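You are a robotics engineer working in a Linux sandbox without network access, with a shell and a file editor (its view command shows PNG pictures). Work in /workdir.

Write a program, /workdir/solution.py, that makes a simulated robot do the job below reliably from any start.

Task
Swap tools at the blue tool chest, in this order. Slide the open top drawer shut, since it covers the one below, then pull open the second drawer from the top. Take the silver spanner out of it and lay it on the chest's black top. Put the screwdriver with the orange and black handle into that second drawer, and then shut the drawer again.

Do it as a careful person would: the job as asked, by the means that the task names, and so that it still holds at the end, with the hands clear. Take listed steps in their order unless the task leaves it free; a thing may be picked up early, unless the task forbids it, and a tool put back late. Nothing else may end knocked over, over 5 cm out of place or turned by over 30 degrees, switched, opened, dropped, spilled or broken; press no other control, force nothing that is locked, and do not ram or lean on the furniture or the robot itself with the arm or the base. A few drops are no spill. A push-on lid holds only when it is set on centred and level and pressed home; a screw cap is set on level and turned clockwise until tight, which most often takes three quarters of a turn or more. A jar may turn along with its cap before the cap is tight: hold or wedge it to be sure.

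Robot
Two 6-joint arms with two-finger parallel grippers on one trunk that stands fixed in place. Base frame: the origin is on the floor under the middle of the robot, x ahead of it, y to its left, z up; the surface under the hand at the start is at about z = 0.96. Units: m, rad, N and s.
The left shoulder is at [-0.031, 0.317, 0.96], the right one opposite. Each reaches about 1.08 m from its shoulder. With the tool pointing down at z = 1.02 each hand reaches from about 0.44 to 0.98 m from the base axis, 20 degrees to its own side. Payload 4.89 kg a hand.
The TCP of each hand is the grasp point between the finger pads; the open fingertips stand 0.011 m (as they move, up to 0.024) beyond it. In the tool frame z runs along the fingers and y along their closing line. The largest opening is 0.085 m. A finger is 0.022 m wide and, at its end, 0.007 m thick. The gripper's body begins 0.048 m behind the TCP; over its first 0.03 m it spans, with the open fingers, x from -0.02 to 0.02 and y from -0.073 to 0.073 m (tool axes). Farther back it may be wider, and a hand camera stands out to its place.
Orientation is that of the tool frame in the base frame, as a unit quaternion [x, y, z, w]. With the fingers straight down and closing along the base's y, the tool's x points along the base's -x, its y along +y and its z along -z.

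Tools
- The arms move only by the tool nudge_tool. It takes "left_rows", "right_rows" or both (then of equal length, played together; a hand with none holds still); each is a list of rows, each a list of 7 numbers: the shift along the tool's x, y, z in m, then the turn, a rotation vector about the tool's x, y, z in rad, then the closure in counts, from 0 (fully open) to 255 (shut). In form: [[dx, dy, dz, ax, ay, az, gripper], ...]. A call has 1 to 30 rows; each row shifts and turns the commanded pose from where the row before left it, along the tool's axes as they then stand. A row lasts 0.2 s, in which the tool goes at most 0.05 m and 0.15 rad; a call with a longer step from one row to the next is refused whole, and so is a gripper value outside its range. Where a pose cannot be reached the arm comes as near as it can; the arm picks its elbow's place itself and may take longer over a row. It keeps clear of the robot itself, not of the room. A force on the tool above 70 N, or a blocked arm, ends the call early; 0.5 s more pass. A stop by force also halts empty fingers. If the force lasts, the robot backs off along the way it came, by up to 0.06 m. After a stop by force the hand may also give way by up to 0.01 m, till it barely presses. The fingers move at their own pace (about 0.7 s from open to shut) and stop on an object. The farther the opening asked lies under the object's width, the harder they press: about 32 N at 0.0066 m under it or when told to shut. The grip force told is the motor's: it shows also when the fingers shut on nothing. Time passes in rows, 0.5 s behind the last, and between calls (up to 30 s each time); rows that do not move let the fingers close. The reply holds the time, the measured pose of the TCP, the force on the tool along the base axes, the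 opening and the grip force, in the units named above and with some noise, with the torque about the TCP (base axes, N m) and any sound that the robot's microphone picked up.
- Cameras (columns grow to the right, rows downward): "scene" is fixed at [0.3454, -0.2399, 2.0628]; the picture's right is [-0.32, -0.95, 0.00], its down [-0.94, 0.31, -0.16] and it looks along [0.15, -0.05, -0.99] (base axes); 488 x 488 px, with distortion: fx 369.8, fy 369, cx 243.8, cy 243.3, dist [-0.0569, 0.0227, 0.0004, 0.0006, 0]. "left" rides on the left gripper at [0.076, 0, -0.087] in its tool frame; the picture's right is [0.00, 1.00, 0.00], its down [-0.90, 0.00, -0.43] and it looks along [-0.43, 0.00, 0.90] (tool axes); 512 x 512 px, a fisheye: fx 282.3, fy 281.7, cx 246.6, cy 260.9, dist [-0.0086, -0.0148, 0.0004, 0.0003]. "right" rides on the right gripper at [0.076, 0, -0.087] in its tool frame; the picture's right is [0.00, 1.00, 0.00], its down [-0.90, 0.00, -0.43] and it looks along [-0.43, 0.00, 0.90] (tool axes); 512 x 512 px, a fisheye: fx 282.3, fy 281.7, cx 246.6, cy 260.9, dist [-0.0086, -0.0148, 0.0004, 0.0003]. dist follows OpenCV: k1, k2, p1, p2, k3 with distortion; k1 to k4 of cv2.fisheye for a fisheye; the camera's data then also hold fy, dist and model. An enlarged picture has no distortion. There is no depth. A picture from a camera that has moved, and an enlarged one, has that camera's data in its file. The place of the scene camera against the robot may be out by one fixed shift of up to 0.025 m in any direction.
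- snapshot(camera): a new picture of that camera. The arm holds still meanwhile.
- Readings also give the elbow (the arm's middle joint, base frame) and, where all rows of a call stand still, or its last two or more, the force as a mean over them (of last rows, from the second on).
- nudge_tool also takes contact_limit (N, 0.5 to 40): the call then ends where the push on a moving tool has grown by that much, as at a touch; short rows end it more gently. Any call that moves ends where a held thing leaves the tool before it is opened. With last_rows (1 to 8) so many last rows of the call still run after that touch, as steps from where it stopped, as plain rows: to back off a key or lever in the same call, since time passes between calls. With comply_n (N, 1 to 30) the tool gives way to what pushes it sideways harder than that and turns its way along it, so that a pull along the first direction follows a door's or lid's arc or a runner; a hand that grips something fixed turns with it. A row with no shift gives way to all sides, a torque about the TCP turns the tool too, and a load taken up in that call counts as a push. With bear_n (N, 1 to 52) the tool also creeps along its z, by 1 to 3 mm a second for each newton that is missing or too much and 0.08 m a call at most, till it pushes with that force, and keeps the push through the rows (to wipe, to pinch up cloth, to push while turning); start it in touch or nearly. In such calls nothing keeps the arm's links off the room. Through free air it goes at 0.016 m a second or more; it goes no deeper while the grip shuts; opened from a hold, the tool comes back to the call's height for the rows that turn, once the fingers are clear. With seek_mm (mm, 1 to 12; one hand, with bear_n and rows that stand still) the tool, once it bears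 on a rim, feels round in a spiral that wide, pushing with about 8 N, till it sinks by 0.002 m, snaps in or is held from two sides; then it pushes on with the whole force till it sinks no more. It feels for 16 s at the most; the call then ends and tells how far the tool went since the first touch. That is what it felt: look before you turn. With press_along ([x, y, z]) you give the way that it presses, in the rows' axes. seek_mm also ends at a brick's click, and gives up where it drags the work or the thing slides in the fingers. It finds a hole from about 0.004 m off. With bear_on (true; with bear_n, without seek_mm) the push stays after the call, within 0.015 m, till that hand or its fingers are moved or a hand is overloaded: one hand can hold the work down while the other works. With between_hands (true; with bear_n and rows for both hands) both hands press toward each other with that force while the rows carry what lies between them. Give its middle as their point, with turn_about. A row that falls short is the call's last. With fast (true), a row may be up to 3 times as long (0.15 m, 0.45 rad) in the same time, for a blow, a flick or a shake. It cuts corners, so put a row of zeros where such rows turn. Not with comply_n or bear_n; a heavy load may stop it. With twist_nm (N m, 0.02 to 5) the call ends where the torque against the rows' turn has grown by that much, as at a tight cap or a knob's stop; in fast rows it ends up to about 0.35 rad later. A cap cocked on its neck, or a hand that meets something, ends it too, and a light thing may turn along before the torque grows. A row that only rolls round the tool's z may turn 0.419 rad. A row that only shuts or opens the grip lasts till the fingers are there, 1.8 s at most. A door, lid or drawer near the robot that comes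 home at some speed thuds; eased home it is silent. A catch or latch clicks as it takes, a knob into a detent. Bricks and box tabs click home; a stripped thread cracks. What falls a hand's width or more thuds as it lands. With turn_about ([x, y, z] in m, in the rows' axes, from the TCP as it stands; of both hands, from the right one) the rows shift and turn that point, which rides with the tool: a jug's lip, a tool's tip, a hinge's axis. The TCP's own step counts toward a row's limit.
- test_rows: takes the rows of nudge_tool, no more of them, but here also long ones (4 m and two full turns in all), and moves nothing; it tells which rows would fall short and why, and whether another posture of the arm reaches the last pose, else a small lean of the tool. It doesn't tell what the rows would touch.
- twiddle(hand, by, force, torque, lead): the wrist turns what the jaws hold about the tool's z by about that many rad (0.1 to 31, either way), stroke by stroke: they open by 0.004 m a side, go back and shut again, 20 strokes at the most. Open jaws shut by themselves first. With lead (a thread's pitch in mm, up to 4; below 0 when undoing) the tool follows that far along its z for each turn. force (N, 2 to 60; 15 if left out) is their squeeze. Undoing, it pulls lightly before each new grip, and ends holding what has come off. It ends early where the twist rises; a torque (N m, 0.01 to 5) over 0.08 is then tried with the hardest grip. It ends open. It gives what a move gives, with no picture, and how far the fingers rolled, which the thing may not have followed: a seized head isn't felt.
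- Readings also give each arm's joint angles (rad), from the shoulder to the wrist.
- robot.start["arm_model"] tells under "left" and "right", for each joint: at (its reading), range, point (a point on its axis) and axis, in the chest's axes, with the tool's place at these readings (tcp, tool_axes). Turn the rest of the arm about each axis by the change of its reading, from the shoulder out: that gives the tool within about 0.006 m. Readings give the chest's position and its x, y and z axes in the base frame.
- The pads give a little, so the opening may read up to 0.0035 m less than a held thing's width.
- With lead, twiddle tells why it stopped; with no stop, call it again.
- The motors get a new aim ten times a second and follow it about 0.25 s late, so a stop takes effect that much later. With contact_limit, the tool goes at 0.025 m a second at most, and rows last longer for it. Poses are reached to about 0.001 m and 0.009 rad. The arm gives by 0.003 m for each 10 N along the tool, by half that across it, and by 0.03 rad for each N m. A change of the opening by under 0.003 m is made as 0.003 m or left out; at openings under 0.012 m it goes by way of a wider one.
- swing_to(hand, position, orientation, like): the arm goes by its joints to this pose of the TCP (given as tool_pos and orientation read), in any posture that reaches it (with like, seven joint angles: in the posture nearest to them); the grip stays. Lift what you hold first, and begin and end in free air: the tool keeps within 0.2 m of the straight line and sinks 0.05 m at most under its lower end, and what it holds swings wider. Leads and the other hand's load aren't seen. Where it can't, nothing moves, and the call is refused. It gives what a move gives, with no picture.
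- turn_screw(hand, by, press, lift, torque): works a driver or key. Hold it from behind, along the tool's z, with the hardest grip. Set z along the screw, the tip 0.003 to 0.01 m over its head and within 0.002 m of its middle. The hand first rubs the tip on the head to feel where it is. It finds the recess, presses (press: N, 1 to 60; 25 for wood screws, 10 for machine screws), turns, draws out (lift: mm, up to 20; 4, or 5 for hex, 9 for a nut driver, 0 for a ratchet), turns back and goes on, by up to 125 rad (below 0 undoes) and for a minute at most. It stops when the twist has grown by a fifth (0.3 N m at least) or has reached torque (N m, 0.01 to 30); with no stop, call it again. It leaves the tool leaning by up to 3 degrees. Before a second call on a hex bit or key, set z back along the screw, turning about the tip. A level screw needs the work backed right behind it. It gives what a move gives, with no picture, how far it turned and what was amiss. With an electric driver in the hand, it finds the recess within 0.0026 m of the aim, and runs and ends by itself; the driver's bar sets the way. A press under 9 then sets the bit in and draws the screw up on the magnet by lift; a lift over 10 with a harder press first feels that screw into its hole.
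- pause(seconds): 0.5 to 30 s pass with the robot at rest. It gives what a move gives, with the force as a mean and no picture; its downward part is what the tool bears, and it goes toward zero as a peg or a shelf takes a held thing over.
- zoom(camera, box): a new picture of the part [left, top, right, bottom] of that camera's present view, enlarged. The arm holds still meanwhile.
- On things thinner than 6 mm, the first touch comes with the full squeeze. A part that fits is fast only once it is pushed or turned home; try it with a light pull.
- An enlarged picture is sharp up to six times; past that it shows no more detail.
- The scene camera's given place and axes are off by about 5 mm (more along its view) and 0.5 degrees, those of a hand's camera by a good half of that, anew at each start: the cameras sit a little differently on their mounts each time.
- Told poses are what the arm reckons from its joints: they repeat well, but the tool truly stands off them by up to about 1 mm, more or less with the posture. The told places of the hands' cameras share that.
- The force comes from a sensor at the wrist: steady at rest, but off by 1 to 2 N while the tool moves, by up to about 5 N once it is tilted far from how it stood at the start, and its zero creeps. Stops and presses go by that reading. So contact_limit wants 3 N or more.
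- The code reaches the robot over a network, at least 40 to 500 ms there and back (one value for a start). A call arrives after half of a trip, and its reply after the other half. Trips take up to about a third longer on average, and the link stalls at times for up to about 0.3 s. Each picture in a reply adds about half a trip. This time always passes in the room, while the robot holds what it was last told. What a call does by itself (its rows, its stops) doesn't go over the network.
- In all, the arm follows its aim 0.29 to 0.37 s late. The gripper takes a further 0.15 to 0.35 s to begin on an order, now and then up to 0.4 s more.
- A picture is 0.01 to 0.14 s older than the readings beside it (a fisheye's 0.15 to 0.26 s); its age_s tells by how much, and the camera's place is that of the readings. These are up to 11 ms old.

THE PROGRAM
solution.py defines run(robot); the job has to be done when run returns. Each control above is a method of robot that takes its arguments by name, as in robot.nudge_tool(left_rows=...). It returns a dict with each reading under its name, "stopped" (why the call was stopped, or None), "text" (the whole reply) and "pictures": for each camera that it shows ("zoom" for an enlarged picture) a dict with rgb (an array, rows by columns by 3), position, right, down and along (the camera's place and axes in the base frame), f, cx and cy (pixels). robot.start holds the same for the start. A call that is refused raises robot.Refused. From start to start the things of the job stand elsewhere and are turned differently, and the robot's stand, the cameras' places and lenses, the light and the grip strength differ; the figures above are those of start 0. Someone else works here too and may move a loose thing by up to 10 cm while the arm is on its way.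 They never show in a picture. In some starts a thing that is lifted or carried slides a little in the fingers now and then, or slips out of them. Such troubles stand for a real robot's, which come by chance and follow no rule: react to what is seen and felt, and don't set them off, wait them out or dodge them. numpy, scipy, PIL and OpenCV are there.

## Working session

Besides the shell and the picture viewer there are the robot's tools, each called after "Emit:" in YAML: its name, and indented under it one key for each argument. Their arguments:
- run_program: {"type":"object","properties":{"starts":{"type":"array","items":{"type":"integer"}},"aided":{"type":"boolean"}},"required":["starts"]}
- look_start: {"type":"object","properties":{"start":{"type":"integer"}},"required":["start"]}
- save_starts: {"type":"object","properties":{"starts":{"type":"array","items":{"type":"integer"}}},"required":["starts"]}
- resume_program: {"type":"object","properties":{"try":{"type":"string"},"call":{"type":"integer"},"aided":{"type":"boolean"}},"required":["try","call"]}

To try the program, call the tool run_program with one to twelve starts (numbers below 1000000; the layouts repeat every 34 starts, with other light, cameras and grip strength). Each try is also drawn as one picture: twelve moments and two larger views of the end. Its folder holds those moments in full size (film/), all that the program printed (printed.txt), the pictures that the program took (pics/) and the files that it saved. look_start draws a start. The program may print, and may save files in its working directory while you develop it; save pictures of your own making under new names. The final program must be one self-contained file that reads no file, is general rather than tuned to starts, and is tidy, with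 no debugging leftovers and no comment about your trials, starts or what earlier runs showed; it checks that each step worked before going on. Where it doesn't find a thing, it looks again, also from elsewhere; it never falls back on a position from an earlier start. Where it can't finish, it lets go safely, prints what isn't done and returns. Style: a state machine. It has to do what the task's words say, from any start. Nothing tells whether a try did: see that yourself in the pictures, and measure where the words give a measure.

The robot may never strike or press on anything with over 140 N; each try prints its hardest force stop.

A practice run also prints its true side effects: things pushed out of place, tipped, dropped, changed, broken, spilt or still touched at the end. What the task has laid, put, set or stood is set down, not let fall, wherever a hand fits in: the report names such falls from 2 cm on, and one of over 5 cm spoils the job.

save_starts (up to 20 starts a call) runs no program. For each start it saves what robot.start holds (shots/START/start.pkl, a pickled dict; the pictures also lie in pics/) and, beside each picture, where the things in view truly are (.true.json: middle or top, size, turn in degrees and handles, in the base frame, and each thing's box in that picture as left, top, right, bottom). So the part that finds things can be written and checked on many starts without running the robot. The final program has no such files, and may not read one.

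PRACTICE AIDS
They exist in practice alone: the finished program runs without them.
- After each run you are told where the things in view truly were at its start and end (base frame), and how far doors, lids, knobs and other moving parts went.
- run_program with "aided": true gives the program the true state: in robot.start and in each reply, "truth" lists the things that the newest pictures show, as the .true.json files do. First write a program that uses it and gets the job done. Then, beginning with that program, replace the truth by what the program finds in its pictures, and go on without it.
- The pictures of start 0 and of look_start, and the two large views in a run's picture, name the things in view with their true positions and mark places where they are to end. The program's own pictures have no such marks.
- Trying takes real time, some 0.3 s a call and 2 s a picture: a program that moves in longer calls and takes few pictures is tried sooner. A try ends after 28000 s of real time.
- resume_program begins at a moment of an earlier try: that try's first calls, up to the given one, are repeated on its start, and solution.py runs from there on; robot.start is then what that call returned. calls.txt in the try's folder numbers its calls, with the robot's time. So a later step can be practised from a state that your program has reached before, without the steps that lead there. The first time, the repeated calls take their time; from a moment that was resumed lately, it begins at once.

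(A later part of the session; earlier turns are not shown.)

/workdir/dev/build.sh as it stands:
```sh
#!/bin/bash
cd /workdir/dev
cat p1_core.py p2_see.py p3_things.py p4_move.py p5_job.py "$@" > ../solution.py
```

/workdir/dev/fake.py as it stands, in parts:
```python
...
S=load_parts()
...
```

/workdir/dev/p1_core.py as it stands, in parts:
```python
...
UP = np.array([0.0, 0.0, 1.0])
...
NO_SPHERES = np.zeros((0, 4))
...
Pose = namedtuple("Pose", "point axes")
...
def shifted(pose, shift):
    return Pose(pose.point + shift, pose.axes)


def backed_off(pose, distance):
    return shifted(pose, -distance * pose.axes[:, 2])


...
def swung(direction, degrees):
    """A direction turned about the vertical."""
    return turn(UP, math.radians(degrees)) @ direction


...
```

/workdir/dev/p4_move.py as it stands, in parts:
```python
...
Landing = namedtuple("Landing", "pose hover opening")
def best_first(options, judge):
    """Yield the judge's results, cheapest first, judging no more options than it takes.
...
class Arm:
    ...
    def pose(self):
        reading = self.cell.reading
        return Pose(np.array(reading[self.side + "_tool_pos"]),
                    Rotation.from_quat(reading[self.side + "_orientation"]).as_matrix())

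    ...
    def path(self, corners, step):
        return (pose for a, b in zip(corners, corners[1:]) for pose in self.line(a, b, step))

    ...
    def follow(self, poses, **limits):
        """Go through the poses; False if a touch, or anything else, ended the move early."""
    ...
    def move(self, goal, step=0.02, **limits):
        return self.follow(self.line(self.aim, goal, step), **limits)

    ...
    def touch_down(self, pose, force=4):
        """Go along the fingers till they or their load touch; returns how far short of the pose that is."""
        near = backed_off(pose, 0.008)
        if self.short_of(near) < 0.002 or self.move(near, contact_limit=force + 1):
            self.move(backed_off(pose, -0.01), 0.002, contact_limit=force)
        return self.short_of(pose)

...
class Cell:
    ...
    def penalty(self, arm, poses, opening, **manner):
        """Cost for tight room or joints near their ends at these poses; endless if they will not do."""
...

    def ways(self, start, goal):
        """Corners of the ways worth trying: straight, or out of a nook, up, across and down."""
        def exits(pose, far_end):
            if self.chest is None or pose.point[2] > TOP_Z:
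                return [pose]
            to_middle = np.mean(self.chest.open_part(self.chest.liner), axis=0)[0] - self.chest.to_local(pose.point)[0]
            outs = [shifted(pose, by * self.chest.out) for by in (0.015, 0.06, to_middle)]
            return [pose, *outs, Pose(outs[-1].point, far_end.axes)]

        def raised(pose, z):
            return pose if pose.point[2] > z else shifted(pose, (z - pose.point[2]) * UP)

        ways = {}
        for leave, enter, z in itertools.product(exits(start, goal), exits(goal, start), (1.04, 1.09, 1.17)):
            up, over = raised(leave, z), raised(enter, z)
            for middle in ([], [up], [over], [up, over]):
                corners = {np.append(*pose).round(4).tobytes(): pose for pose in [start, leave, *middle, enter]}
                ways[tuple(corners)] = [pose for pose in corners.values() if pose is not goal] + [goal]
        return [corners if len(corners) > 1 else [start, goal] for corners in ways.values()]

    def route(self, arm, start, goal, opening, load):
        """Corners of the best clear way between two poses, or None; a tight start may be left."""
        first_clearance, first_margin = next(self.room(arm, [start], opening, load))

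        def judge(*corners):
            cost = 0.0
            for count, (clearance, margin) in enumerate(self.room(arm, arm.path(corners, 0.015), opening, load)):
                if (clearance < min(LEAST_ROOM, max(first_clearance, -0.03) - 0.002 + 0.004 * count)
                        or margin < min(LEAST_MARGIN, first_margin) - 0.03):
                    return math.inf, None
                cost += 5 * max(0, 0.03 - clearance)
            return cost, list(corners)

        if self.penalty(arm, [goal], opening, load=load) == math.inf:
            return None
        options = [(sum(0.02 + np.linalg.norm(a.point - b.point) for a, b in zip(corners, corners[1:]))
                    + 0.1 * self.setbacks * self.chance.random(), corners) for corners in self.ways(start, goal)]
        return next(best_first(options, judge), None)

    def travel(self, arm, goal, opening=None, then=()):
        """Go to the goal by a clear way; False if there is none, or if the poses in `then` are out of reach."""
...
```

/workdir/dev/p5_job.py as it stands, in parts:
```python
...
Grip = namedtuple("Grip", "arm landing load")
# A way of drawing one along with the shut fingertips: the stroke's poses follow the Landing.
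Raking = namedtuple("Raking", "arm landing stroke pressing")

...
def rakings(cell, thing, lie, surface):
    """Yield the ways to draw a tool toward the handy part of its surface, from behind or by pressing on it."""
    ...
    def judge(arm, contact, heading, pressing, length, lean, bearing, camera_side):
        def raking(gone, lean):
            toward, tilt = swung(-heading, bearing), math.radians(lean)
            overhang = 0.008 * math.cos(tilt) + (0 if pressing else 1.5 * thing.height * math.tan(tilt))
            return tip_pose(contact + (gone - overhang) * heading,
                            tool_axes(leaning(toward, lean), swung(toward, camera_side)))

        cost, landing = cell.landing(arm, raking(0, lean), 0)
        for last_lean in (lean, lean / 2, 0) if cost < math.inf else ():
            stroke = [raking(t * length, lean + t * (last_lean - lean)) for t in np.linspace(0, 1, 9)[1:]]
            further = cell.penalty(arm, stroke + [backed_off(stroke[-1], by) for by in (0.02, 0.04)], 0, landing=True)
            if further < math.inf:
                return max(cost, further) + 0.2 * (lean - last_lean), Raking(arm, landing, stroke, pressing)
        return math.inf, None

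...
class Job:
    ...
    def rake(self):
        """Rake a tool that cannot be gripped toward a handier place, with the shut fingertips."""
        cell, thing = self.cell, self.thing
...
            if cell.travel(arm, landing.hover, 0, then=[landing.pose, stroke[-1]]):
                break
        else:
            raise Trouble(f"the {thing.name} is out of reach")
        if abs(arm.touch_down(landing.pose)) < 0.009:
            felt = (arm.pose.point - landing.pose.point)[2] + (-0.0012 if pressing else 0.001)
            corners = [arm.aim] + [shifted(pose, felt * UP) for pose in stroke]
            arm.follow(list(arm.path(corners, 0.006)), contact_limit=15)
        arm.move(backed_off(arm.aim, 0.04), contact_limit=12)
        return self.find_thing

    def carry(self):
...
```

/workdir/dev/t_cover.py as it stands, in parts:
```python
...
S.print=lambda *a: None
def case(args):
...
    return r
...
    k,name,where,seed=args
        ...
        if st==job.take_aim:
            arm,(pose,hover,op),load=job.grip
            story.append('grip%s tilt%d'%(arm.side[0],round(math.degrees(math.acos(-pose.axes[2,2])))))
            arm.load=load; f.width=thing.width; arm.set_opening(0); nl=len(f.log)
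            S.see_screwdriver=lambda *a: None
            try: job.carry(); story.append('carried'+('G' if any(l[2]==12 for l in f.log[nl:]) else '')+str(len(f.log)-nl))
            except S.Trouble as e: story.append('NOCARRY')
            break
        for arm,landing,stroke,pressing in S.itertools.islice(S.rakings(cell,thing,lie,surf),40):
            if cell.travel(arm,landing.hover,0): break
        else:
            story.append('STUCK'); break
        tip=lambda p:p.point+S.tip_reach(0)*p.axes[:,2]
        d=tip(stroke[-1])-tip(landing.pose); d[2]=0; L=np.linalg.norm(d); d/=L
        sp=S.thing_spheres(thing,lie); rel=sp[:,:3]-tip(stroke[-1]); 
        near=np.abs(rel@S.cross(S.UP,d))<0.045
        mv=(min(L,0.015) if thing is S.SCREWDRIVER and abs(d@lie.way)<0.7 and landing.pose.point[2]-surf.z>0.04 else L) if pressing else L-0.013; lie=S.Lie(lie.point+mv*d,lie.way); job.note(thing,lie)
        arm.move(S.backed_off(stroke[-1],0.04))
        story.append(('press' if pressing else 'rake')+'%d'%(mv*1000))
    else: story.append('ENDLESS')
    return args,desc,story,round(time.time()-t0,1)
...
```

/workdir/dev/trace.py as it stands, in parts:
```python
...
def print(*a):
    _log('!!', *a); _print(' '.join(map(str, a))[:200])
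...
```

```bash
cd /workdir/dev; python3 - <<'E'
s=open('t_cover.py').read()
s=s.replace("def case(args):","def case(args):\n    try: r=case_(args)\n    except S.Trouble as e: r=(args,None,['TROUBLE '+str(e)],0)\n    if len(sys.argv)>4: print(r,flush=True)\n    return r\ndef case_(args):")
open('t_cover.py','w').write(s)
E
timeout 400 python3 t_cover.py 12 "[0]" "[('spanner','liner'),('screwdriver','top'),('screwdriver','liner')]" v
```

```text
((0, 'spanner', 'liner', 0), None, ['TROUBLE the left arm found no way to its rest'], 0)
((0, 'spanner', 'liner', 2), [0.247, -0.12, -67], ['press86', 'gripr tilt5', 'carried2'], 6.4)
((0, 'spanner', 'liner', 3), [0.209, -0.157, -72], ['press118', 'gripr tilt20', 'carried3'], 5.7)
((0, 'spanner', 'liner', 4), [0.208, 0.064, 136], ['press117', 'gripr tilt0', 'carriedG3'], 5.6)
((0, 'spanner', 'liner', 5), [0.249, 0.226, 23], ['press117', 'rake22', 'gripr tilt0', 'carriedG3'], 9.7)
((0, 'spanner', 'liner', 6), [0.308, -0.093, 133], ['gripr tilt5', 'carriedG3'], 1.4)
((0, 'spanner', 'liner', 1), [0.196, 0.151, -166], ['press59', 'rake38', 'press70', 'gripr tilt0', 'carriedG3'], 25.9)
((0, 'spanner', 'liner', 8), [0.286, -0.076, 39], ['gripr tilt5', 'carriedG3'], 2.5)
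((0, 'spanner', 'liner', 7), [0.239, -0.119, -46], ['gripr tilt40', 'carriedG3'], 3.3)
((0, 'spanner', 'liner', 10), [0.223, 0.008, 49], ['press110', 'gripr tilt0', 'carriedG2'], 6.2)
((0, 'spanner', 'liner', 11), [0.218, -0.0, -143], ['press56', 'gripr tilt20', 'carriedG3'], 20.0)
((0, 'screwdriver', 'top', 0), [0.061, -0.153, 15], ['gripr tilt0', 'carriedG3'], 5.6)
((0, 'screwdriver', 'top', 1), [0.145, -0.06, -162], ['gripr tilt0', 'carriedG3'], 7.0)
((0, 'screwdriver', 'top', 2), [-0.106, -0.134, -67], ['gripr tilt0', 'carriedG3'], 6.7)
((0, 'screwdriver', 'top', 3), [-0.184, -0.175, -72], ['gripr tilt15', 'carried3'], 3.7)
((0, 'screwdriver', 'top', 4), [0.02, 0.267, 172], ['gripr tilt0', 'carriedG3'], 5.6)
((0, 'screwdriver', 'top', 5), [0.135, 0.204, -174], ['gripr tilt0', 'carriedG3'], 5.9)
((0, 'spanner', 'liner', 9), [0.286, -0.009, 23], ['press24', 'press24', 'STUCK'], 65.4)
((0, 'screwdriver', 'top', 6), [0.017, -0.104, 133], ['gripr tilt0', 'carriedG3'], 4.8)
((0, 'screwdriver', 'top', 7), [0.056, 0.264, -81], ['gripr tilt0', 'carriedG3'], 5.1)
((0, 'screwdriver', 'top', 8), [-0.028, -0.084, 39], ['gripr tilt0', 'carriedG3'], 6.4)
((0, 'screwdriver', 'top', 9), [0.164, -0.142, -143], ['gripr tilt0', 'carriedG3'], 4.6)
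((0, 'screwdriver', 'top', 10), [-0.156, 0.009, 49], ['gripr tilt0', 'carriedG3'], 6.7)
((0, 'screwdriver', 'top', 11), [0.054, -0.087, -176], ['gripr tilt0', 'carriedG3'], 5.8)
((0, 'screwdriver', 'liner', 0), [0.194, 0.187, -31], ['press59', 'gripl tilt30', 'carriedG2'], 14.1)
((0, 'screwdriver', 'liner', 1), [0.196, 0.151, -166], ['press117', 'gripr tilt0', 'carriedG2'], 11.6)
((0, 'screwdriver', 'liner', 2), [0.247, -0.12, -67], ['gripr tilt49', 'carriedG4'], 19.0)
((0, 'screwdriver', 'liner', 4), [0.208, 0.064, 136], ['press118', 'gripr tilt0', 'carriedG4'], 11.2)
((0, 'screwdriver', 'liner', 5), [0.249, 0.226, 23], ['press15', 'press15', 'press15', 'gripl tilt23', 'carriedG2'], 15.3)
((0, 'screwdriver', 'liner', 6), [0.308, -0.093, 133], ['gripr tilt5', 'carriedG2'], 9.2)
((0, 'screwdriver', 'liner', 3), [0.209, -0.157, -72], ['press58', 'press15', 'gripr tilt26', 'carried2'], 36.4)
((0, 'screwdriver', 'liner', 8), [0.286, -0.076, 39], ['press49', 'STUCK'], 5.1)
((0, 'screwdriver', 'liner', 9), [0.191, 0.197, -6], ['STUCK'], 3.8)
((0, 'screwdriver', 'liner', 7), [0.327, 0.237, -81], ['gripr tilt25', 'carriedG3'], 11.5)
((0, 'screwdriver', 'liner', 10), [0.223, 0.008, 49], ['press56', 'gripl tilt25', 'carriedG2'], 9.9)
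((0, 'screwdriver', 'liner', 11), [0.218, -0.0, -143], ['gripr tilt41', 'carriedG2'], 6.3)
('spanner', 'liner') 12 ok 10 direct 3 guarded 8 time [ 5.95 25.31 65.4 ]
    0 0 (None, ['TROUBLE the left arm found no way to its rest'], 0)
    0 1 ([0.196, 0.151, -166], ['press59', 'rake38', 'press70', 'gripr tilt0', 'carriedG3'], 25.9)
    0 5 ([0.249, 0.226, 23], ['press117', 'rake22', 'gripr tilt0', 'carriedG3'], 9.7)
    0 9 ([0.286, -0.009, 23], ['press24', 'press24', 'STUCK'], 65.4)
    0 11 ([0.218, -0.0, -143], ['press56', 'gripr tilt20', 'carriedG3'], 20.0)
('screwdriver', 'top') 12 ok 12 direct 12 guarded 11 time [5.7 6.7 7. ]
('screwdriver', 'liner') 12 ok 10 direct 4 guarded 9 time [11.35 18.63 36.4 ]
    0 2 ([0.247, -0.12, -67], ['gripr tilt49', 'carriedG4'], 19.0)
    0 3 ([0.209, -0.157, -72], ['press58', 'press15', 'gripr tilt26', 'carried2'], 36.4)
    0 5 ([0.249, 0.226, 23], ['press15', 'press15', 'press15', 'gripl tilt23', 'carriedG2'], 15.3)
    0 8 ([0.286, -0.076, 39], ['press49', 'STUCK'], 5.1)
    0 9 ([0.191, 0.197, -6], ['STUCK'], 3.8)
```

```bash
cd /workdir/dev; python3 - <<'E'
s=open('p4_move.py').read()
s=s.replace('''    def ways(self, start, goal):
        """Corners of the ways worth trying: straight, or out of a nook, up, across and down."""
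        def exits(pose, far_end):''','''    def ways(self, start, goal, spins):
        """Corners of the ways worth trying: straight, or out of a nook (with a spin, if given), up, across and down."""
        def exits(pose):''')
s=s.replace('''            return [pose, *outs, Pose(outs[-1].point, far_end.axes)]''','''            return [pose, *outs] + [Pose(outs[-1].point, swung(pose.axes, spin)) for spin in spins]''')
s=s.replace("exits(start, goal), exits(goal, start)","exits(start), exits(goal)")
s=s.replace('''        options = [(sum(0.02 + np.linalg.norm(a.point - b.point) for a, b in zip(corners, corners[1:]))
                    + 0.1 * self.setbacks * self.chance.random(), corners) for corners in self.ways(start, goal)]
        return next(best_first(options, judge), None)
''','''        for spins in ((), (-80, -40, 40, 80))[:1 + bool(len(load))]:
            options = [(sum(0.02 + np.linalg.norm(a.point - b.point) for a, b in zip(corners, corners[1:]))
                        + 0.1 * self.setbacks * self.chance.random(), corners) for corners in self.ways(start, goal, spins)]
            for corners in best_first(options, judge):
                return corners
        return None
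''')
open('p4_move.py','w').write(s)
s=open('p5_job.py').read()
s=s.replace('''            further = cell.penalty(arm, stroke + [backed_off(stroke[-1], by) for by in (0.02, 0.04)], 0, landing=True)
            if further < math.inf:
                return max(cost, further) + 0.2 * (lean - last_lean), Raking(arm, landing, stroke, pressing)
''','''            further, leaving = cell.landing(arm, stroke[-1], 0)
            further = max(cost, further, cell.penalty(arm, stroke, 0, landing=True))
            if further < math.inf:
                return further + 0.2 * (lean - last_lean), Raking(arm, landing, stroke, leaving.hover, pressing)
''')
s=s.replace('"arm landing stroke pressing"','"arm landing stroke exit pressing"')
s=s.replace("# A way of drawing one along with the shut fingertips: the stroke's poses follow the Landing.","# A way of drawing one along with the shut fingertips: a Landing, the stroke's poses, and a hover after them.")
s=s.replace('''        for arm, landing, stroke, pressing in itertools.islice(rakings(cell, thing, self.lies[thing], self.surface), 40):
            if cell.travel(arm, landing.hover, 0, then=[landing.pose, stroke[-1]]):
''','''        ways = rakings(cell, thing, self.lies[thing], self.surface)
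        for arm, landing, stroke, clear, pressing in itertools.islice(ways, 40):
            if (cell.route(arm, clear, arm.rest, 0, NO_SPHERES)
                    and cell.travel(arm, landing.hover, 0, then=[landing.pose, stroke[-1]])):
''')
s=s.replace('"arm landing stroke exit pressing"','"arm landing stroke clear pressing"')
s=s.replace('''        if abs(arm.touch_down(landing.pose)) < 0.009:
            felt = (arm.pose.point - landing.pose.point)[2] + (-0.0012 if pressing else 0.001)
            corners = [arm.aim] + [shifted(pose, felt * UP) for pose in stroke]
            arm.follow(list(arm.path(corners, 0.006)), contact_limit=15)
        arm.move(backed_off(arm.aim, 0.04), contact_limit=12)
        return self.find_thing
''','''        drawn = abs(arm.touch_down(landing.pose)) < 0.009
        if drawn:
            felt = ((arm.pose.point - landing.pose.point)[2] + (-0.0012 if pressing else 0.001)) * UP
            corners = [arm.aim] + [shifted(pose, felt) for pose in [landing.pose] + stroke]
            drawn = arm.follow(list(arm.path(corners, 0.006)), contact_limit=15)
        arm.move(clear if drawn else backed_off(arm.aim, 0.04), contact_limit=12)
        return self.find_thing
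''')
open('p5_job.py','w').write(s)
s=open('t_cover.py').read()
s=s.replace("for arm,landing,stroke,pressing in","for arm,landing,stroke,clear,pressing in").replace("if cell.travel(arm,landing.hover,0)","if cell.route(arm,clear,arm.rest,0,S.NO_SPHERES) and cell.travel(arm,landing.hover,0)").replace("arm.move(S.backed_off(stroke[-1],0.04))","arm.move(clear)")
open('t_cover.py','w').write(s)
E
timeout 400 python3 t_cover.py 12 "[0]" "[('spanner','liner'),('screwdriver','liner')]"; ./build.sh trace.py
```

```text
('spanner', 'liner') 12 ok 12 direct 4 guarded 10 time [ 5.55 15.06 19.3 ]
    0 1 ([0.196, 0.151, -166], ['press59', 'press40', 'gripr tilt0', 'carriedG3'], 19.3)
    0 11 ([0.218, -0.0, -143], ['press56', 'gripr tilt15', 'carriedG3'], 16.0)
('screwdriver', 'liner') 12 ok 10 direct 4 guarded 9 time [ 7.15 11.36 26.  ]
    0 3 ([0.209, -0.157, -72], ['press58', 'press15', 'gripr tilt26', 'carried2'], 26.0)
    0 5 ([0.249, 0.226, 23], ['press15', 'press15', 'press15', 'gripl tilt23', 'carriedG2'], 10.0)
    0 8 ([0.286, -0.076, 39], ['press49', 'STUCK'], 3.9)
    0 9 ([0.191, 0.197, -6], ['STUCK'], 3.0)
```

Emit:
run_program:
  starts: [0,20,21,22,23,24,25]
  aided: true

```text
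start 0: the program ran to its end; ended at 495 s after 250 calls; force stops 0; side effects: none; picture: runs/015_start0/film.png
truly, at the start (base frame, m): top tool chest drawer middle [0.53, -0.459, 0.872], slid to 0.12 (shut 0.0, open 0.375); tool chest top top [0.684, -0.614, 0.96], turned -135.0 degrees; cross screwdriver middle [0.66, -0.687, 0.975], turned 140.0 degrees
truly, at the end (base frame, m): top tool chest drawer middle [0.615, -0.544, 0.872], slid to -0.0 (shut 0.0, open 0.375); second tool chest drawer middle [0.615, -0.544, 0.779], slid to -0.0 (shut 0.0, open 0.375); spanner middle [0.698, -0.426, 0.964], turned -134.0 degrees; tool chest top top [0.684, -0.614, 0.96], turned -135.0 degrees; cross screwdriver middle [0.579, -0.501, 0.774], turned 60.0 degrees
truly, parts that move: top tool chest drawer slides from 0 (shut) to 375 (open) mm: 120 at the start, 0 to 120 on the way, -0 at the end; fourth tool chest drawer slides from 0 (shut) to 375 (open) mm: 0 at the start, 0 to 0 on the way, 0 at the end; fifth tool chest drawer slides from 0 (shut) to 375 (open) mm: 0 at the start, 0 to 0 on the way, 0 at the end; second tool chest drawer slides from 0 (shut) to 375 (open) mm: 195.5 at the start, -0 to 195.5 on the way, -0 at the end; third tool chest drawer slides from 0 (shut) to 375 (open) mm: 0 at the start, 0 to 0 on the way, 0 at the end
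rake spanner ([0.233, -0.064, 0.762], 75)
rake spanner ([0.345, -0.066, 0.762], 88)
While trying to lay the spanner on the top: the spanner is out of reach.
rake spanner ([0.345, -0.066, 0.762], 90)
While trying to lay the spanner on the top: the spanner is out of reach.
The spanner: it slipped out of the fingers.
The screwdriver: it slipped out of the fingers.
The screwdriver: it slipped out of the fingers.
The screwdriver: it slipped out of the fingers.
Done.

start 20: the program ran to its end; ended at 221 s after 121 calls; force stops 0; side effects: none; picture: runs/015_start20/film.png
truly, at the start (base frame, m): top tool chest drawer middle [0.699, -0.05, 0.872], slid to 0.12 (shut 0.0, open 0.375); tool chest top top [0.918, -0.05, 0.96], turned -90.0 degrees; cross screwdriver middle [0.855, -0.107, 0.975], turned 4.0 degrees
truly, at the end (base frame, m): top tool chest drawer middle [0.819, -0.05, 0.872], slid to -0.0 (shut 0.0, open 0.375); second tool chest drawer middle [0.819, -0.05, 0.779], slid to -0.0 (shut 0.0, open 0.375); spanner middle [0.857, 0.19, 0.964], turned -179.0 degrees; tool chest top top [0.918, -0.05, 0.96], turned -90.0 degrees; cross screwdriver middle [0.922, -0.048, 0.774], turned 75.0 degrees
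truly, parts that move: top tool chest drawer slides from 0 (shut) to 375 (open) mm: 120 at the start, 0 to 120 on the way, -0 at the end; second tool chest drawer slides from 0 (shut) to 375 (open) mm: 375 at the start, -0 to 375 on the way, -0 at the end; third tool chest drawer slides from 0 (shut) to 375 (open) mm: 0 at the start, 0 to 0 on the way, 0 at the end
Done.

start 21: the program ran to its end; ended at 265 s after 143 calls; force stops 0; side effects: none; picture: runs/015_start21/film.png
truly, at the start (base frame, m): top tool chest drawer middle [0.699, 0.1, 0.872], slid to 0.12 (shut 0.0, open 0.375); tool chest top top [0.918, 0.1, 0.96], turned -90.0 degrees; cross screwdriver middle [0.946, 0.172, 0.975], turned 35.0 degrees; flat screwdriver middle [0.706, -0.035, 0.867], turned -90.0 degrees
truly, at the end (base frame, m): top tool chest drawer middle [0.819, 0.1, 0.872], slid to -0.0 (shut 0.0, open 0.375); second tool chest drawer middle [0.819, 0.1, 0.779], slid to -0.0 (shut 0.0, open 0.375); spanner middle [0.827, -0.09, 0.964], turned 46.0 degrees; tool chest top top [0.918, 0.1, 0.96], turned -90.0 degrees; vice screw bar middle [0.458, -0.53, 0.926], turned to -0.0 degrees (shut 0.0, open 200.0); vice jaw middle [0.533, -0.53, 0.95], slid to -0.0 (shut 0.0, open 0.08)
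truly, parts that move: top tool chest drawer slides from 0 (shut) to 375 (open) mm: 120 at the start, 0 to 120 on the way, -0 at the end; vice screw bar turns from 0 (shut) to 200 (open) degrees: -0 at the start, -0 to -0 on the way, -0 at the end; vice jaw slides from 0 (shut) to 80 (open) mm: -0 at the start, -0 to -0 on the way, -0 at the end; fifth tool chest drawer slides from 0 (shut) to 375 (open) mm: 0 at the start, 0 to 0 on the way, 0 at the end; second tool chest drawer slides from 0 (shut) to 375 (open) mm: 375 at the start, -0 to 375 on the way, -0 at the end; third tool chest drawer slides from 0 (shut) to 375 (open) mm: 0 at the start, 0 to 0 on the way, 0 at the end
The spanner: it slipped out of the fingers.
Done.

start 22: the program ran to its end; ended at 243 s after 122 calls; force stops 0; side effects: none; picture: runs/015_start22/film.png
truly, at the start (base frame, m): top tool chest drawer middle [0.699, 0.1, 0.872], slid to 0.12 (shut 0.0, open 0.375); tool chest top top [0.918, 0.1, 0.96], turned -90.0 degrees; cross screwdriver middle [0.837, 0.103, 0.975], turned -164.0 degrees
truly, at the end (base frame, m): top tool chest drawer middle [0.819, 0.1, 0.872], slid to -0.0 (shut 0.0, open 0.375); second tool chest drawer middle [0.819, 0.1, 0.779], slid to -0.0 (shut 0.0, open 0.375); spanner middle [0.854, 0.344, 0.964], turned 1.0 degrees; tool chest top top [0.918, 0.1, 0.96], turned -90.0 degrees; vice screw bar middle [0.458, -0.53, 0.926], turned to -0.0 degrees (shut 0.0, open 200.0); vice jaw middle [0.533, -0.53, 0.95], slid to -0.0 (shut 0.0, open 0.08)
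truly, parts that move: top tool chest drawer slides from 0 (shut) to 375 (open) mm: 120 at the start, 0 to 120 on the way, -0 at the end; vice screw bar turns from 0 (shut) to 200 (open) degrees: -0 at the start, -0 to -0 on the way, -0 at the end; vice jaw slides from 0 (shut) to 80 (open) mm: -0 at the start, -0 to -0 on the way, -0 at the end; fourth tool chest drawer slides from 0 (shut) to 375 (open) mm: 0 at the start, 0 to 0 on the way, 0 at the end; fifth tool chest drawer slides from 0 (shut) to 375 (open) mm: 0 at the start, 0 to 0 on the way, 0 at the end; second tool chest drawer slides from 0 (shut) to 375 (open) mm: 375 at the start, -0 to 375 on the way, -0 at the end; third tool chest drawer slides from 0 (shut) to 375 (open) mm: 0 at the start, 0 to 0 on the way, 0 at the end
Done.

start 23: the program ran to its end; ended at 225 s after 129 calls; force stops 0; side effects: none; picture: runs/015_start23/film.png
truly, at the start (base frame, m): top tool chest drawer middle [0.699, 0.05, 0.872], slid to 0.12 (shut 0.0, open 0.375); tool chest top top [0.918, 0.05, 0.96], turned -90.0 degrees; cross screwdriver middle [0.832, -0.179, 0.975], turned 89.0 degrees
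truly, at the end (base frame, m): top tool chest drawer middle [0.819, 0.05, 0.872], slid to -0.0 (shut 0.0, open 0.375); second tool chest drawer middle [0.819, 0.05, 0.779], slid to -0.0 (shut 0.0, open 0.375); spanner middle [0.825, 0.195, 0.964], turned -59.0 degrees; tool chest top top [0.918, 0.05, 0.96], turned -90.0 degrees; cross screwdriver middle [0.927, -0.023, 0.774], turned 91.0 degrees; vice screw bar middle [0.458, -0.58, 0.926], turned to -0.0 degrees (shut 0.0, open 200.0); vice jaw middle [0.533, -0.58, 0.95], slid to -0.0 (shut 0.0, open 0.08)
truly, parts that move: top tool chest drawer slides from 0 (shut) to 375 (open) mm: 120 at the start, 0 to 120 on the way, -0 at the end; vice screw bar turns from 0 (shut) to 200 (open) degrees: -0 at the start, -0 to -0 on the way, -0 at the end; vice jaw slides from 0 (shut) to 80 (open) mm: -0 at the start, -0 to -0 on the way, -0 at the end; fifth tool chest drawer slides from 0 (shut) to 375 (open) mm: 0 at the start, 0 to 0 on the way, 0 at the end; second tool chest drawer slides from 0 (shut) to 375 (open) mm: 375 at the start, -0 to 375 on the way, -0 at the end; third tool chest drawer slides from 0 (shut) to 375 (open) mm: 0 at the start, 0 to 0 on the way, 0 at the end
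Done.

start 24: the program ran to its end; ended at 261 s after 124 calls; force stops 0; side effects: none; picture: runs/015_start24/film.png
truly, at the start (base frame, m): top tool chest drawer middle [0.749, 0.05, 0.872], slid to 0.12 (shut 0.0, open 0.375); tool chest top top [0.968, 0.05, 0.96], turned -90.0 degrees; cross screwdriver middle [0.803, -0.05, 0.975], turned -99.0 degrees
truly, at the end (base frame, m): top tool chest drawer middle [0.869, 0.05, 0.872], slid to -0.0 (shut 0.0, open 0.375); second tool chest drawer middle [0.869, 0.05, 0.779], slid to -0.0 (shut 0.0, open 0.375); spanner middle [1.002, -0.141, 0.964], turned 45.0 degrees; tool chest top top [0.968, 0.05, 0.96], turned -90.0 degrees; vice screw bar middle [0.508, -0.58, 0.926], turned to -0.0 degrees (shut 0.0, open 200.0)
truly, parts that move: top tool chest drawer slides from 0 (shut) to 375 (open) mm: 120 at the start, -0 to 120 on the way, -0 at the end; fourth tool chest drawer slides from 0 (shut) to 375 (open) mm: 0 at the start, 0 to 0 on the way, 0 at the end; fifth tool chest drawer slides from 0 (shut) to 375 (open) mm: 0 at the start, 0 to 0 on the way, 0 at the end; second tool chest drawer slides from 0 (shut) to 375 (open) mm: 375 at the start, -0 to 375 on the way, -0 at the end; third tool chest drawer slides from 0 (shut) to 375 (open) mm: 0 at the start, 0 to 0 on the way, 0 at the end; vice screw bar turns from 0 (shut) to 200 (open) degrees: -0 at the start, -0 to -0 on the way, -0 at the end
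Done.

start 25: the program ran to its end; ended at 226 s after 116 calls; force stops 0; side effects: none; picture: runs/015_start25/film.png
truly, at the start (base frame, m): top tool chest drawer middle [0.749, 0.05, 0.872], slid to 0.12 (shut 0.0, open 0.375); tool chest top top [0.968, 0.05, 0.96], turned -90.0 degrees; cross screwdriver middle [0.874, 0.075, 0.975], turned -20.0 degrees
truly, at the end (base frame, m): top tool chest drawer middle [0.869, 0.05, 0.872], slid to -0.0 (shut 0.0, open 0.375); second tool chest drawer middle [0.869, 0.05, 0.779], slid to -0.0 (shut 0.0, open 0.375); spanner middle [0.881, 0.286, 0.964], turned -164.0 degrees; tool chest top top [0.968, 0.05, 0.96], turned -90.0 degrees
truly, parts that move: top tool chest drawer slides from 0 (shut) to 375 (open) mm: 120 at the start, -0 to 120 on the way, -0 at the end; fourth tool chest drawer slides from 0 (shut) to 375 (open) mm: 0 at the start, 0 to 0 on the way, 0 at the end; fifth tool chest drawer slides from 0 (shut) to 375 (open) mm: 0 at the start, 0 to 0 on the way, 0 at the end; second tool chest drawer slides from 0 (shut) to 375 (open) mm: 375 at the start, -0 to 375 on the way, -0 at the end; third tool chest drawer slides from 0 (shut) to 375 (open) mm: 0 at the start, 0 to 0 on the way, 0 at the end
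Done.
```

View /workdir/runs/015_start0/film.png

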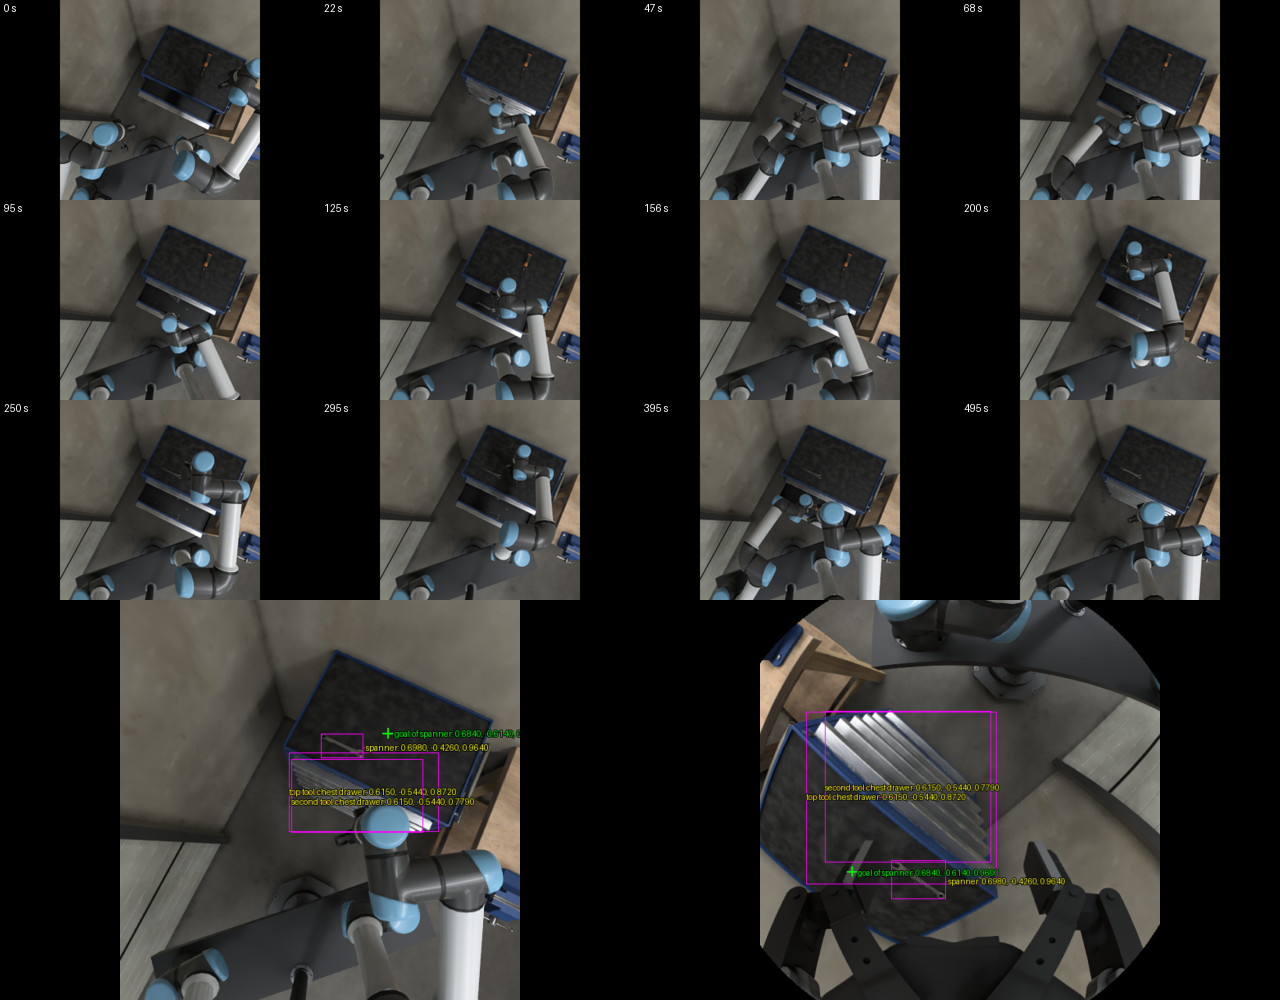

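```bash
cd /workdir; sed -n '/state check_open/,$p' runs/015_start0/trace.txt | grep -v "^    [0-9.]* [lr] [0-9]*  \[.*w 0.08" | grep -v "^state \(take\|pick\|set\)" | grep -v "^    [0-9.]* [lr] [0-9]* [45] " | cut -c1-135
```

```text
state check_open spanner 72.7
    77.3 l 19  [0.8967, -0.4384, 1.2851] F [0.1, -0.5, -0.2] w 0.0  
    79.8 r 8  [0.2931, 0.0006, 1.0651] F [0.1, -0.4, 0.6] w 0.0  
  drawer 1 0.18900000000000014 [0.0, 0.1952019688702629]
state find_thing spanner 82.6
  sight spanner 0.759 ([0.237, -0.062, 0.762], 78) 0.41 truth (([0.236, -0.062, 0.762], 75), 1)
  sight spanner 0.759 ([0.233, -0.064, 0.762], 75) 0.4 truth (([0.236, -0.062, 0.762], 75), 1)
state reach spanner 88.4
state rake spanner 88.4
    95.4 r 1  [0.4153, 0.0004, 1.0488] F [-0.3, -0.2, 0.7] w 0.0  
    98.6 r 12  [0.3033, -0.0299, 0.8491] F [-1.0, -0.3, 1.4] w 0.0  
    110.6 r 30 15 [0.2974, -0.0305, 0.7898] F [0.5, -2.3, 5.1] w 0.0  
    115.5 r 21 15 [0.3356, -0.0314, 0.788] F [1.0, -1.8, 5.3] w 0.0  
    118.6 r 3 12 [0.3367, -0.0294, 0.8446] F [-0.1, -0.8, -0.3] w 0.0  
state find_thing spanner 118.6
    119.6 r 1  [0.3514, -0.0298, 0.8446] F [-0.1, -1.5, 0.9] w 0.0  
    122.0 r 8  [0.2918, 0.0, 1.0654] F [0.0, -0.3, -0.5] w 0.0  
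  sight spanner 0.759 ([0.341, -0.066, 0.762], 90) 0.75 truth (([0.345, -0.063, 0.762], 90), 1)
state reach spanner 124.8
    129.4 r 1  [0.2921, 0.0, 1.0654] F [-0.3, 0.2, -0.5] w 0.0312  
    132.9 r 14  [0.3558, -0.0658, 1.0397] F [-0.7, -0.8, 0.5] w 0.0312  
    134.6 r 5  [0.356, -0.066, 0.8428] F [-0.6, 0.0, 0.2] w 0.0312  
    135.9 r 1 12 [0.3408, -0.0659, 0.842] F [-0.4, -0.1, 1.0] w 0.0312  
  grip right [ 0.  0. -1.] 0.032
    136.8 r 1  [0.3409, -0.0659, 0.8421] F [-0.5, 0.0, 1.0] w 0.0312  
  sight spanner 0.759 ([0.345, -0.07, 0.762], 88) 0.68 truth (([0.345, -0.063, 0.762], 90), 1)
state reach spanner 136.8
state rake spanner 136.8
!! While trying to lay the spanner on the top: the spanner is out of reach.
state find_thing spanner 136.8
    140.2 r 1  [0.3557, -0.0662, 0.8423] F [0.1, -1.2, 0.4] w 0.0312  
    141.9 r 5  [0.3567, -0.0658, 1.0404] F [-0.8, -0.1, 0.1] w 0.0312  
    145.4 r 14  [0.3374, -0.0001, 1.0651] F [0.6, 0.6, 0.3] w 0.0312  
  sight spanner 0.759 ([0.341, -0.066, 0.762], 90) 0.76 truth (([0.345, -0.063, 0.762], 90), 1)
state reach spanner 147.8
    152.5 r 1  [0.3374, -0.0001, 1.0651] F [-0.3, -0.1, 0.3] w 0.032  
    156.1 r 14  [0.3553, -0.0659, 1.0398] F [-0.5, 0.0, 0.4] w 0.032  
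    157.8 r 5  [0.3563, -0.066, 0.8432] F [0.2, -0.3, 0.3] w 0.032  
    159.1 r 1 12 [0.3414, -0.0661, 0.8428] F [-0.5, 0.1, 0.1] w 0.032  
  grip right [ 0.  0. -1.] 0.032
    159.9 r 1  [0.3415, -0.0661, 0.8429] F [-0.5, 0.1, -0.2] w 0.032  
  sight spanner 0.759 ([0.345, -0.07, 0.762], 90) 0.72 truth (([0.345, -0.063, 0.762], 90), 1)
state reach spanner 159.9
state rake spanner 159.9
!! While trying to lay the spanner on the top: the spanner is out of reach.
state find_thing spanner 159.9
    163.3 r 1  [0.3555, -0.0665, 0.8428] F [0.1, -0.6, 0.4] w 0.032  
    166.9 r 14  [0.3377, 0.0001, 1.0646] F [-0.5, -0.6, -0.4] w 0.032  
  sight spanner 0.759 ([0.341, -0.066, 0.762], 90) 0.75 truth (([0.345, -0.063, 0.762], 90), 1)
state reach spanner 169.3
    173.6 r 1  [0.3375, 0.0005, 1.0648] F [0.0, -0.6, -0.5] w 0.0315  
    177.2 r 14  [0.3559, -0.0659, 1.0897] F [0.0, -0.7, -0.2] w 0.0315  
    179.3 r 7  [0.3562, -0.066, 0.8428] F [-0.6, -0.7, 0.8] w 0.0315  
    180.6 r 1 12 [0.3417, -0.0662, 0.8431] F [-0.7, 0.3, 0.1] w 0.0315  
  grip right [ 0.  0. -1.] 0.032
    181.5 r 1  [0.3418, -0.0662, 0.8432] F [-0.6, 0.0, 0.1] w 0.0315  
  sight spanner 0.759 ([0.345, -0.06, 0.762], 90) 0.67 truth (([0.345, -0.063, 0.762], 90), 1)
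    188.5 r 1  [0.3414, -0.0665, 0.782] F [0.0, -0.5, 0.6] w 0.0315  
    189.9 r 1  [0.3412, -0.0665, 0.7827] F [-0.6, -0.4, 3.7] w 0.0135  
    193.1 r 7 12 [0.3415, -0.0655, 0.8425] F [-0.8, -0.4, -0.8] w 0.0135  
state carry spanner 193.1
    194.3 r 1  [0.3558, -0.0658, 0.8426] F [0.6, -0.3, -0.3] w 0.0135  
    197.1 r 10  [0.356, -0.0652, 1.0894] F [0.3, -0.6, -1.2] w 0.0135  
    200.0 r 11  [0.1179, -0.1465, 1.0431] F [-0.8, -0.4, -0.2] w 0.0135  
    200.9 r 1  [0.118, -0.1465, 1.043] F [-1.0, -0.6, -0.2] w 0.0135  
    204.1 r 2  [0.1178, -0.1469, 1.0065] F [-0.2, -0.2, 1.2] w 0.0  
!! The spanner: it slipped out of the fingers.
state slipped spanner 204.1
    205.3 r 1 12 [0.1178, -0.1466, 1.0202] F [-0.5, -0.3, 0.0] w 0.0  
state find_thing spanner 205.3
    209.4 r 16  [0.1476, 0.0001, 1.27] F [-0.5, -0.2, 0.7] w 0.0  
  sight spanner 0.96 ([0.114, -0.146, 0.963], 93) 0.76 truth (([0.119, -0.14, 0.964], 93), 1)
state reach spanner 212.0
    214.9 r 1  [0.148, 0.0, 1.2702] F [-0.7, -0.2, 0.0] w 0.0428  
    218.6 r 15  [0.1138, -0.1464, 1.0422] F [-0.5, -0.4, 0.2] w 0.0428  
  grip right [ 0.  0. -1.] 0.043
    219.5 r 1  [0.1137, -0.1463, 1.042] F [-0.8, -0.5, 0.3] w 0.0428  
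  sight spanner 0.96 ([0.118, -0.138, 0.963], 93) 0.73 truth (([0.119, -0.14, 0.964], 93), 1)
    221.7 r 1 8 [0.1183, -0.1461, 1.042] F [0.2, -0.6, 0.5] w 0.0428  
    227.4 r 1  [0.1187, -0.1462, 0.983] F [0.1, -0.3, 0.5] w 0.0428  
    228.9 r 1  [0.1186, -0.1464, 0.9841] F [0.0, -0.7, 3.7] w 0.0135  
    232.1 r 6 12 [0.1186, -0.1454, 1.0423] F [-0.3, -0.6, -1.1] w 0.0135  
state carry spanner 232.1
    233.2 r 1  [0.1213, -0.1464, 1.044] F [-0.6, -0.5, -0.4] w 0.0135  
    234.1 r 1  [0.1213, -0.1464, 1.044] F [-0.7, -0.4, -0.4] w 0.0135  
    240.0 r 2  [0.1217, -0.1463, 0.9866] F [-0.6, -0.5, 0.4] w 0.0135  
    241.3 r 1  [0.1217, -0.1463, 0.9866] F [-0.8, -0.3, 0.5] w 0.0335  
    242.6 r 3  [0.1219, -0.1462, 1.0444] F [-0.1, 0.5, -0.6] w 0.0335  
state find_thing spanner 242.6
    246.6 r 16  [0.1492, 0.0021, 1.2686] F [-1.2, -0.1, -0.4] w 0.0335  
  sight spanner 0.96 ([0.116, -0.144, 0.963], 90) 0.74 truth (([0.121, -0.138, 0.964], 91), 1)
state find_thing screwdriver 249.4
  sight screwdriver 0.96 ([-0.092, 0.067, 0.975], 2) 1.0 truth (([-0.094, 0.068, 0.975], 5), 0)
state reach screwdriver 252.8
    256.5 r 1  [0.1476, 0.0001, 1.2695] F [-1.7, -0.3, -0.7] w 0.0625  
    259.0 r 9  [-0.0923, 0.068, 1.0395] F [-1.4, 0.3, 0.4] w 0.0625  
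  grip right [ 0.  0. -1.] 0.062
    259.9 r 1  [-0.0924, 0.0679, 1.0392] F [-0.6, 0.1, 0.6] w 0.0625  
  sight screwdriver 0.96 ([-0.09, 0.067, 0.975], 3) 1.0 truth (([-0.094, 0.068, 0.975], 5), 0)
    261.0 r 1 8 [-0.0921, 0.067, 1.0391] F [-0.3, -0.9, 0.1] w 0.0625  
    266.8 r 1  [-0.0921, 0.0675, 0.9821] F [-0.7, 0.6, 0.4] w 0.0625  
    268.3 r 1  [-0.0918, 0.0677, 0.9831] F [-1.4, 0.6, 3.3] w 0.0335  
    271.3 r 6 12 [-0.0916, 0.0668, 1.0382] F [-0.6, -0.1, -1.3] w 0.0335  
state carry screwdriver 271.3
    275.5 r 21  [0.0413, 0.0475, 1.0384] F [-0.5, -0.2, 0.6] w 0.0 STOP 7 (right hand): the held thing left the tool; the comma 
    276.6 r 2  [0.0415, 0.0474, 1.0389] F [-0.3, -0.9, 0.1] w 0.0  
!! The screwdriver: it slipped out of the fingers.
state slipped screwdriver 276.6
state find_thing screwdriver 276.6
    278.8 r 7  [0.1479, -0.0001, 1.27] F [-0.5, 0.0, -0.5] w 0.0  
  sight screwdriver 0.96 ([0.02, 0.004, 0.975], 35) 1.0 truth (([0.019, 0.002, 0.977], 39), 115)
state reach screwdriver 281.6
    285.2 r 1  [0.1484, 0.0001, 1.2703] F [-0.1, 0.6, 0.2] w 0.062  
    287.7 r 8  [0.0202, 0.0041, 1.0383] F [-0.8, -0.6, 0.4] w 0.062  
  grip right [ 0.  0. -1.] 0.062
    288.6 r 1  [0.0204, 0.0043, 1.0385] F [-0.9, -0.5, 0.4] w 0.062  
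  sight screwdriver 0.96 ([0.023, 0.003, 0.975], 36) 1.0 truth (([0.019, 0.002, 0.977], 39), 115)
    289.7 r 1 8 [0.0226, 0.0022, 1.0387] F [-0.4, -0.7, 0.1] w 0.062  
    295.5 r 1  [0.0226, 0.002, 0.982] F [-0.6, 0.2, -0.3] w 0.062  
    297.6 r 1  [0.0227, 0.0021, 0.9833] F [-1.7, 1.7, 4.3] w 0.0335  
    300.6 r 6 12 [0.0211, 0.0026, 1.0381] F [-0.8, -0.2, -1.0] w 0.0335  
state carry screwdriver 300.6
    309.7 r 30  [0.3544, 0.0011, 1.0395] F [-0.3, -1.7, -0.4] w 0.0333  
    311.9 r 8  [0.3545, 0.0014, 0.8426] F [-0.9, -0.6, 0.3] w 0.0 STOP 8 (right hand): the held thing left the tool; the comma 
    312.9 r 2  [0.3546, 0.0014, 0.8428] F [-0.2, -0.8, 0.4] w 0.0  
!! The screwdriver: it slipped out of the fingers.
state slipped screwdriver 312.9
state find_thing screwdriver 312.9
    314.9 r 5  [0.3552, 0.0015, 1.04] F [-1.0, -0.2, 0.2] w 0.0  
    318.4 r 14  [0.2929, 0.0, 1.0653] F [-0.7, 0.0, 0.2] w 0.0  
  sight screwdriver 0.759 ([0.335, -0.023, 0.774], -84) 1.0 truth (([0.338, -0.012, 0.773], -84), 0)
state reach screwdriver 321.0
    328.5 r 1  [0.293, -0.0001, 1.0653] F [-0.5, 0.4, 0.1] w 0.0625  
    331.9 r 13  [0.3518, -0.0384, 1.0404] F [-0.5, -0.7, 0.8] w 0.0625  
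    333.8 r 6  [0.3521, -0.0385, 0.8378] F [-0.6, -0.2, 0.5] w 0.0625  
    335.1 r 1 12 [0.3366, -0.0382, 0.838] F [-1.0, -0.3, -0.3] w 0.0625  
  grip right [ 0.  0. -1.] 0.062
    336.0 r 1  [0.3367, -0.0381, 0.8381] F [-0.8, -0.4, -0.3] w 0.0625  
  sight screwdriver 0.759 ([0.338, -0.018, 0.774], -85) 1.0 truth (([0.338, -0.012, 0.773], -84), 0)
    341.9 r 1  [0.3365, -0.0384, 0.7809] F [-0.9, 0.8, 0.5] w 0.0625  
    343.4 r 1  [0.3367, -0.0383, 0.7821] F [-2.0, -0.1, 5.5] w 0.0315  
    345.8 r 6 12 [0.3364, -0.0384, 0.8273] F [-0.8, -0.5, -0.4] w 0.0 STOP 5 (right hand): the held thing left the tool; the comma 
    346.9 r 2  [0.3365, -0.0384, 0.8272] F [-0.9, -0.7, -0.1] w 0.0  
!! The screwdriver: it slipped out of the fingers.
state slipped screwdriver 346.9
state find_thing screwdriver 346.9
    348.2 r 1  [0.3513, -0.0389, 0.8273] F [-0.4, 0.3, 0.3] w 0.0  
    350.1 r 6  [0.3518, -0.0382, 1.0398] F [-0.5, 0.0, -0.6] w 0.0  
    353.4 r 13  [0.2922, -0.0003, 1.0652] F [-0.2, 0.5, 0.0] w 0.0  
  sight screwdriver 0.759 ([0.331, -0.02, 0.774], -76) 1.0 truth (([0.333, -0.008, 0.773], -76), 0)
state reach screwdriver 356.2
    395.1 l 21 12 [0.3361, -0.0313, 0.8372] F [0.4, 1.0, 0.4] w 0.0  
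    396.8 l 1  [0.3364, -0.0321, 0.8366] F [0.5, 0.6, 0.1] w 0.0625  
  grip left [-0.04  0.17 -0.98] 0.062
    397.7 l 1  [0.3364, -0.032, 0.8367] F [0.6, 0.4, 0.0] w 0.0625  
  sight screwdriver 0.759 ([0.334, -0.019, 0.774], -76) 1.0 truth (([0.333, -0.008, 0.773], -76), 0)
    398.8 l 1 8 [0.3377, -0.0301, 0.8389] F [0.9, 0.8, -0.1] w 0.0625  
    404.8 l 1  [0.3344, -0.0202, 0.7817] F [0.4, 0.7, -0.2] w 0.0625  
    406.3 l 1  [0.3346, -0.0204, 0.783] F [0.4, 0.6, 2.4] w 0.0333  
    409.4 l 6 12 [0.3375, -0.0294, 0.8396] F [0.4, 0.9, -1.6] w 0.0333  
state carry screwdriver 409.4
    413.7 l 3 12 [0.3382, 0.031, 0.843] F [0.7, 1.2, -0.6] w 0.0333  
    419.5 l 2  [0.3353, 0.0416, 0.7832] F [0.1, 0.8, 0.4] w 0.0333  
    421.0 l 1  [0.3353, 0.0416, 0.7832] F [0.4, 1.4, 0.6] w 0.0532  
    422.6 l 4  [0.3379, 0.0313, 0.8433] F [0.3, 0.7, -0.2] w 0.0532  
state find_thing screwdriver 422.6
    457.6 l 22 12 [0.9016, -0.4424, 1.278] F [-0.2, -0.1, -0.1] w 0.0532  
  sight screwdriver 0.759 ([0.332, 0.043, 0.774], -74) 1.0 truth (([0.332, 0.053, 0.773], -74), 0)
state shut_second screwdriver 460.9
    465.4 l 1  [0.9016, -0.4423, 1.278] F [-0.2, -0.3, 0.1] w 0.0  
    469.9 l 19  [0.5217, 0.0007, 0.8358] F [-0.6, 1.1, 0.5] w 0.0  
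    479.4 l 6 40 [0.3016, 0.0004, 0.8393] F [-2.8, 4.8, -0.6] w 0.0  
    482.8 l 17 20 [0.2823, 0.0003, 0.8406] F [-0.6, 2.0, 0.6] w 0.0 STOP 14 (left hand): touch by as muc ['heard: click']
    484.1 l 3  [0.3213, 0.0009, 0.8405] F [0.2, 0.7, 0.6] w 0.0  
state check_shut screwdriver 484.1
    489.4 l 22  [0.9023, -0.4389, 1.2778] F [-0.5, -0.5, 0.1] w 0.0  
  drawer 1 None [0.0, 0.0]
state withdraw screwdriver 492.7
!! Done.
```

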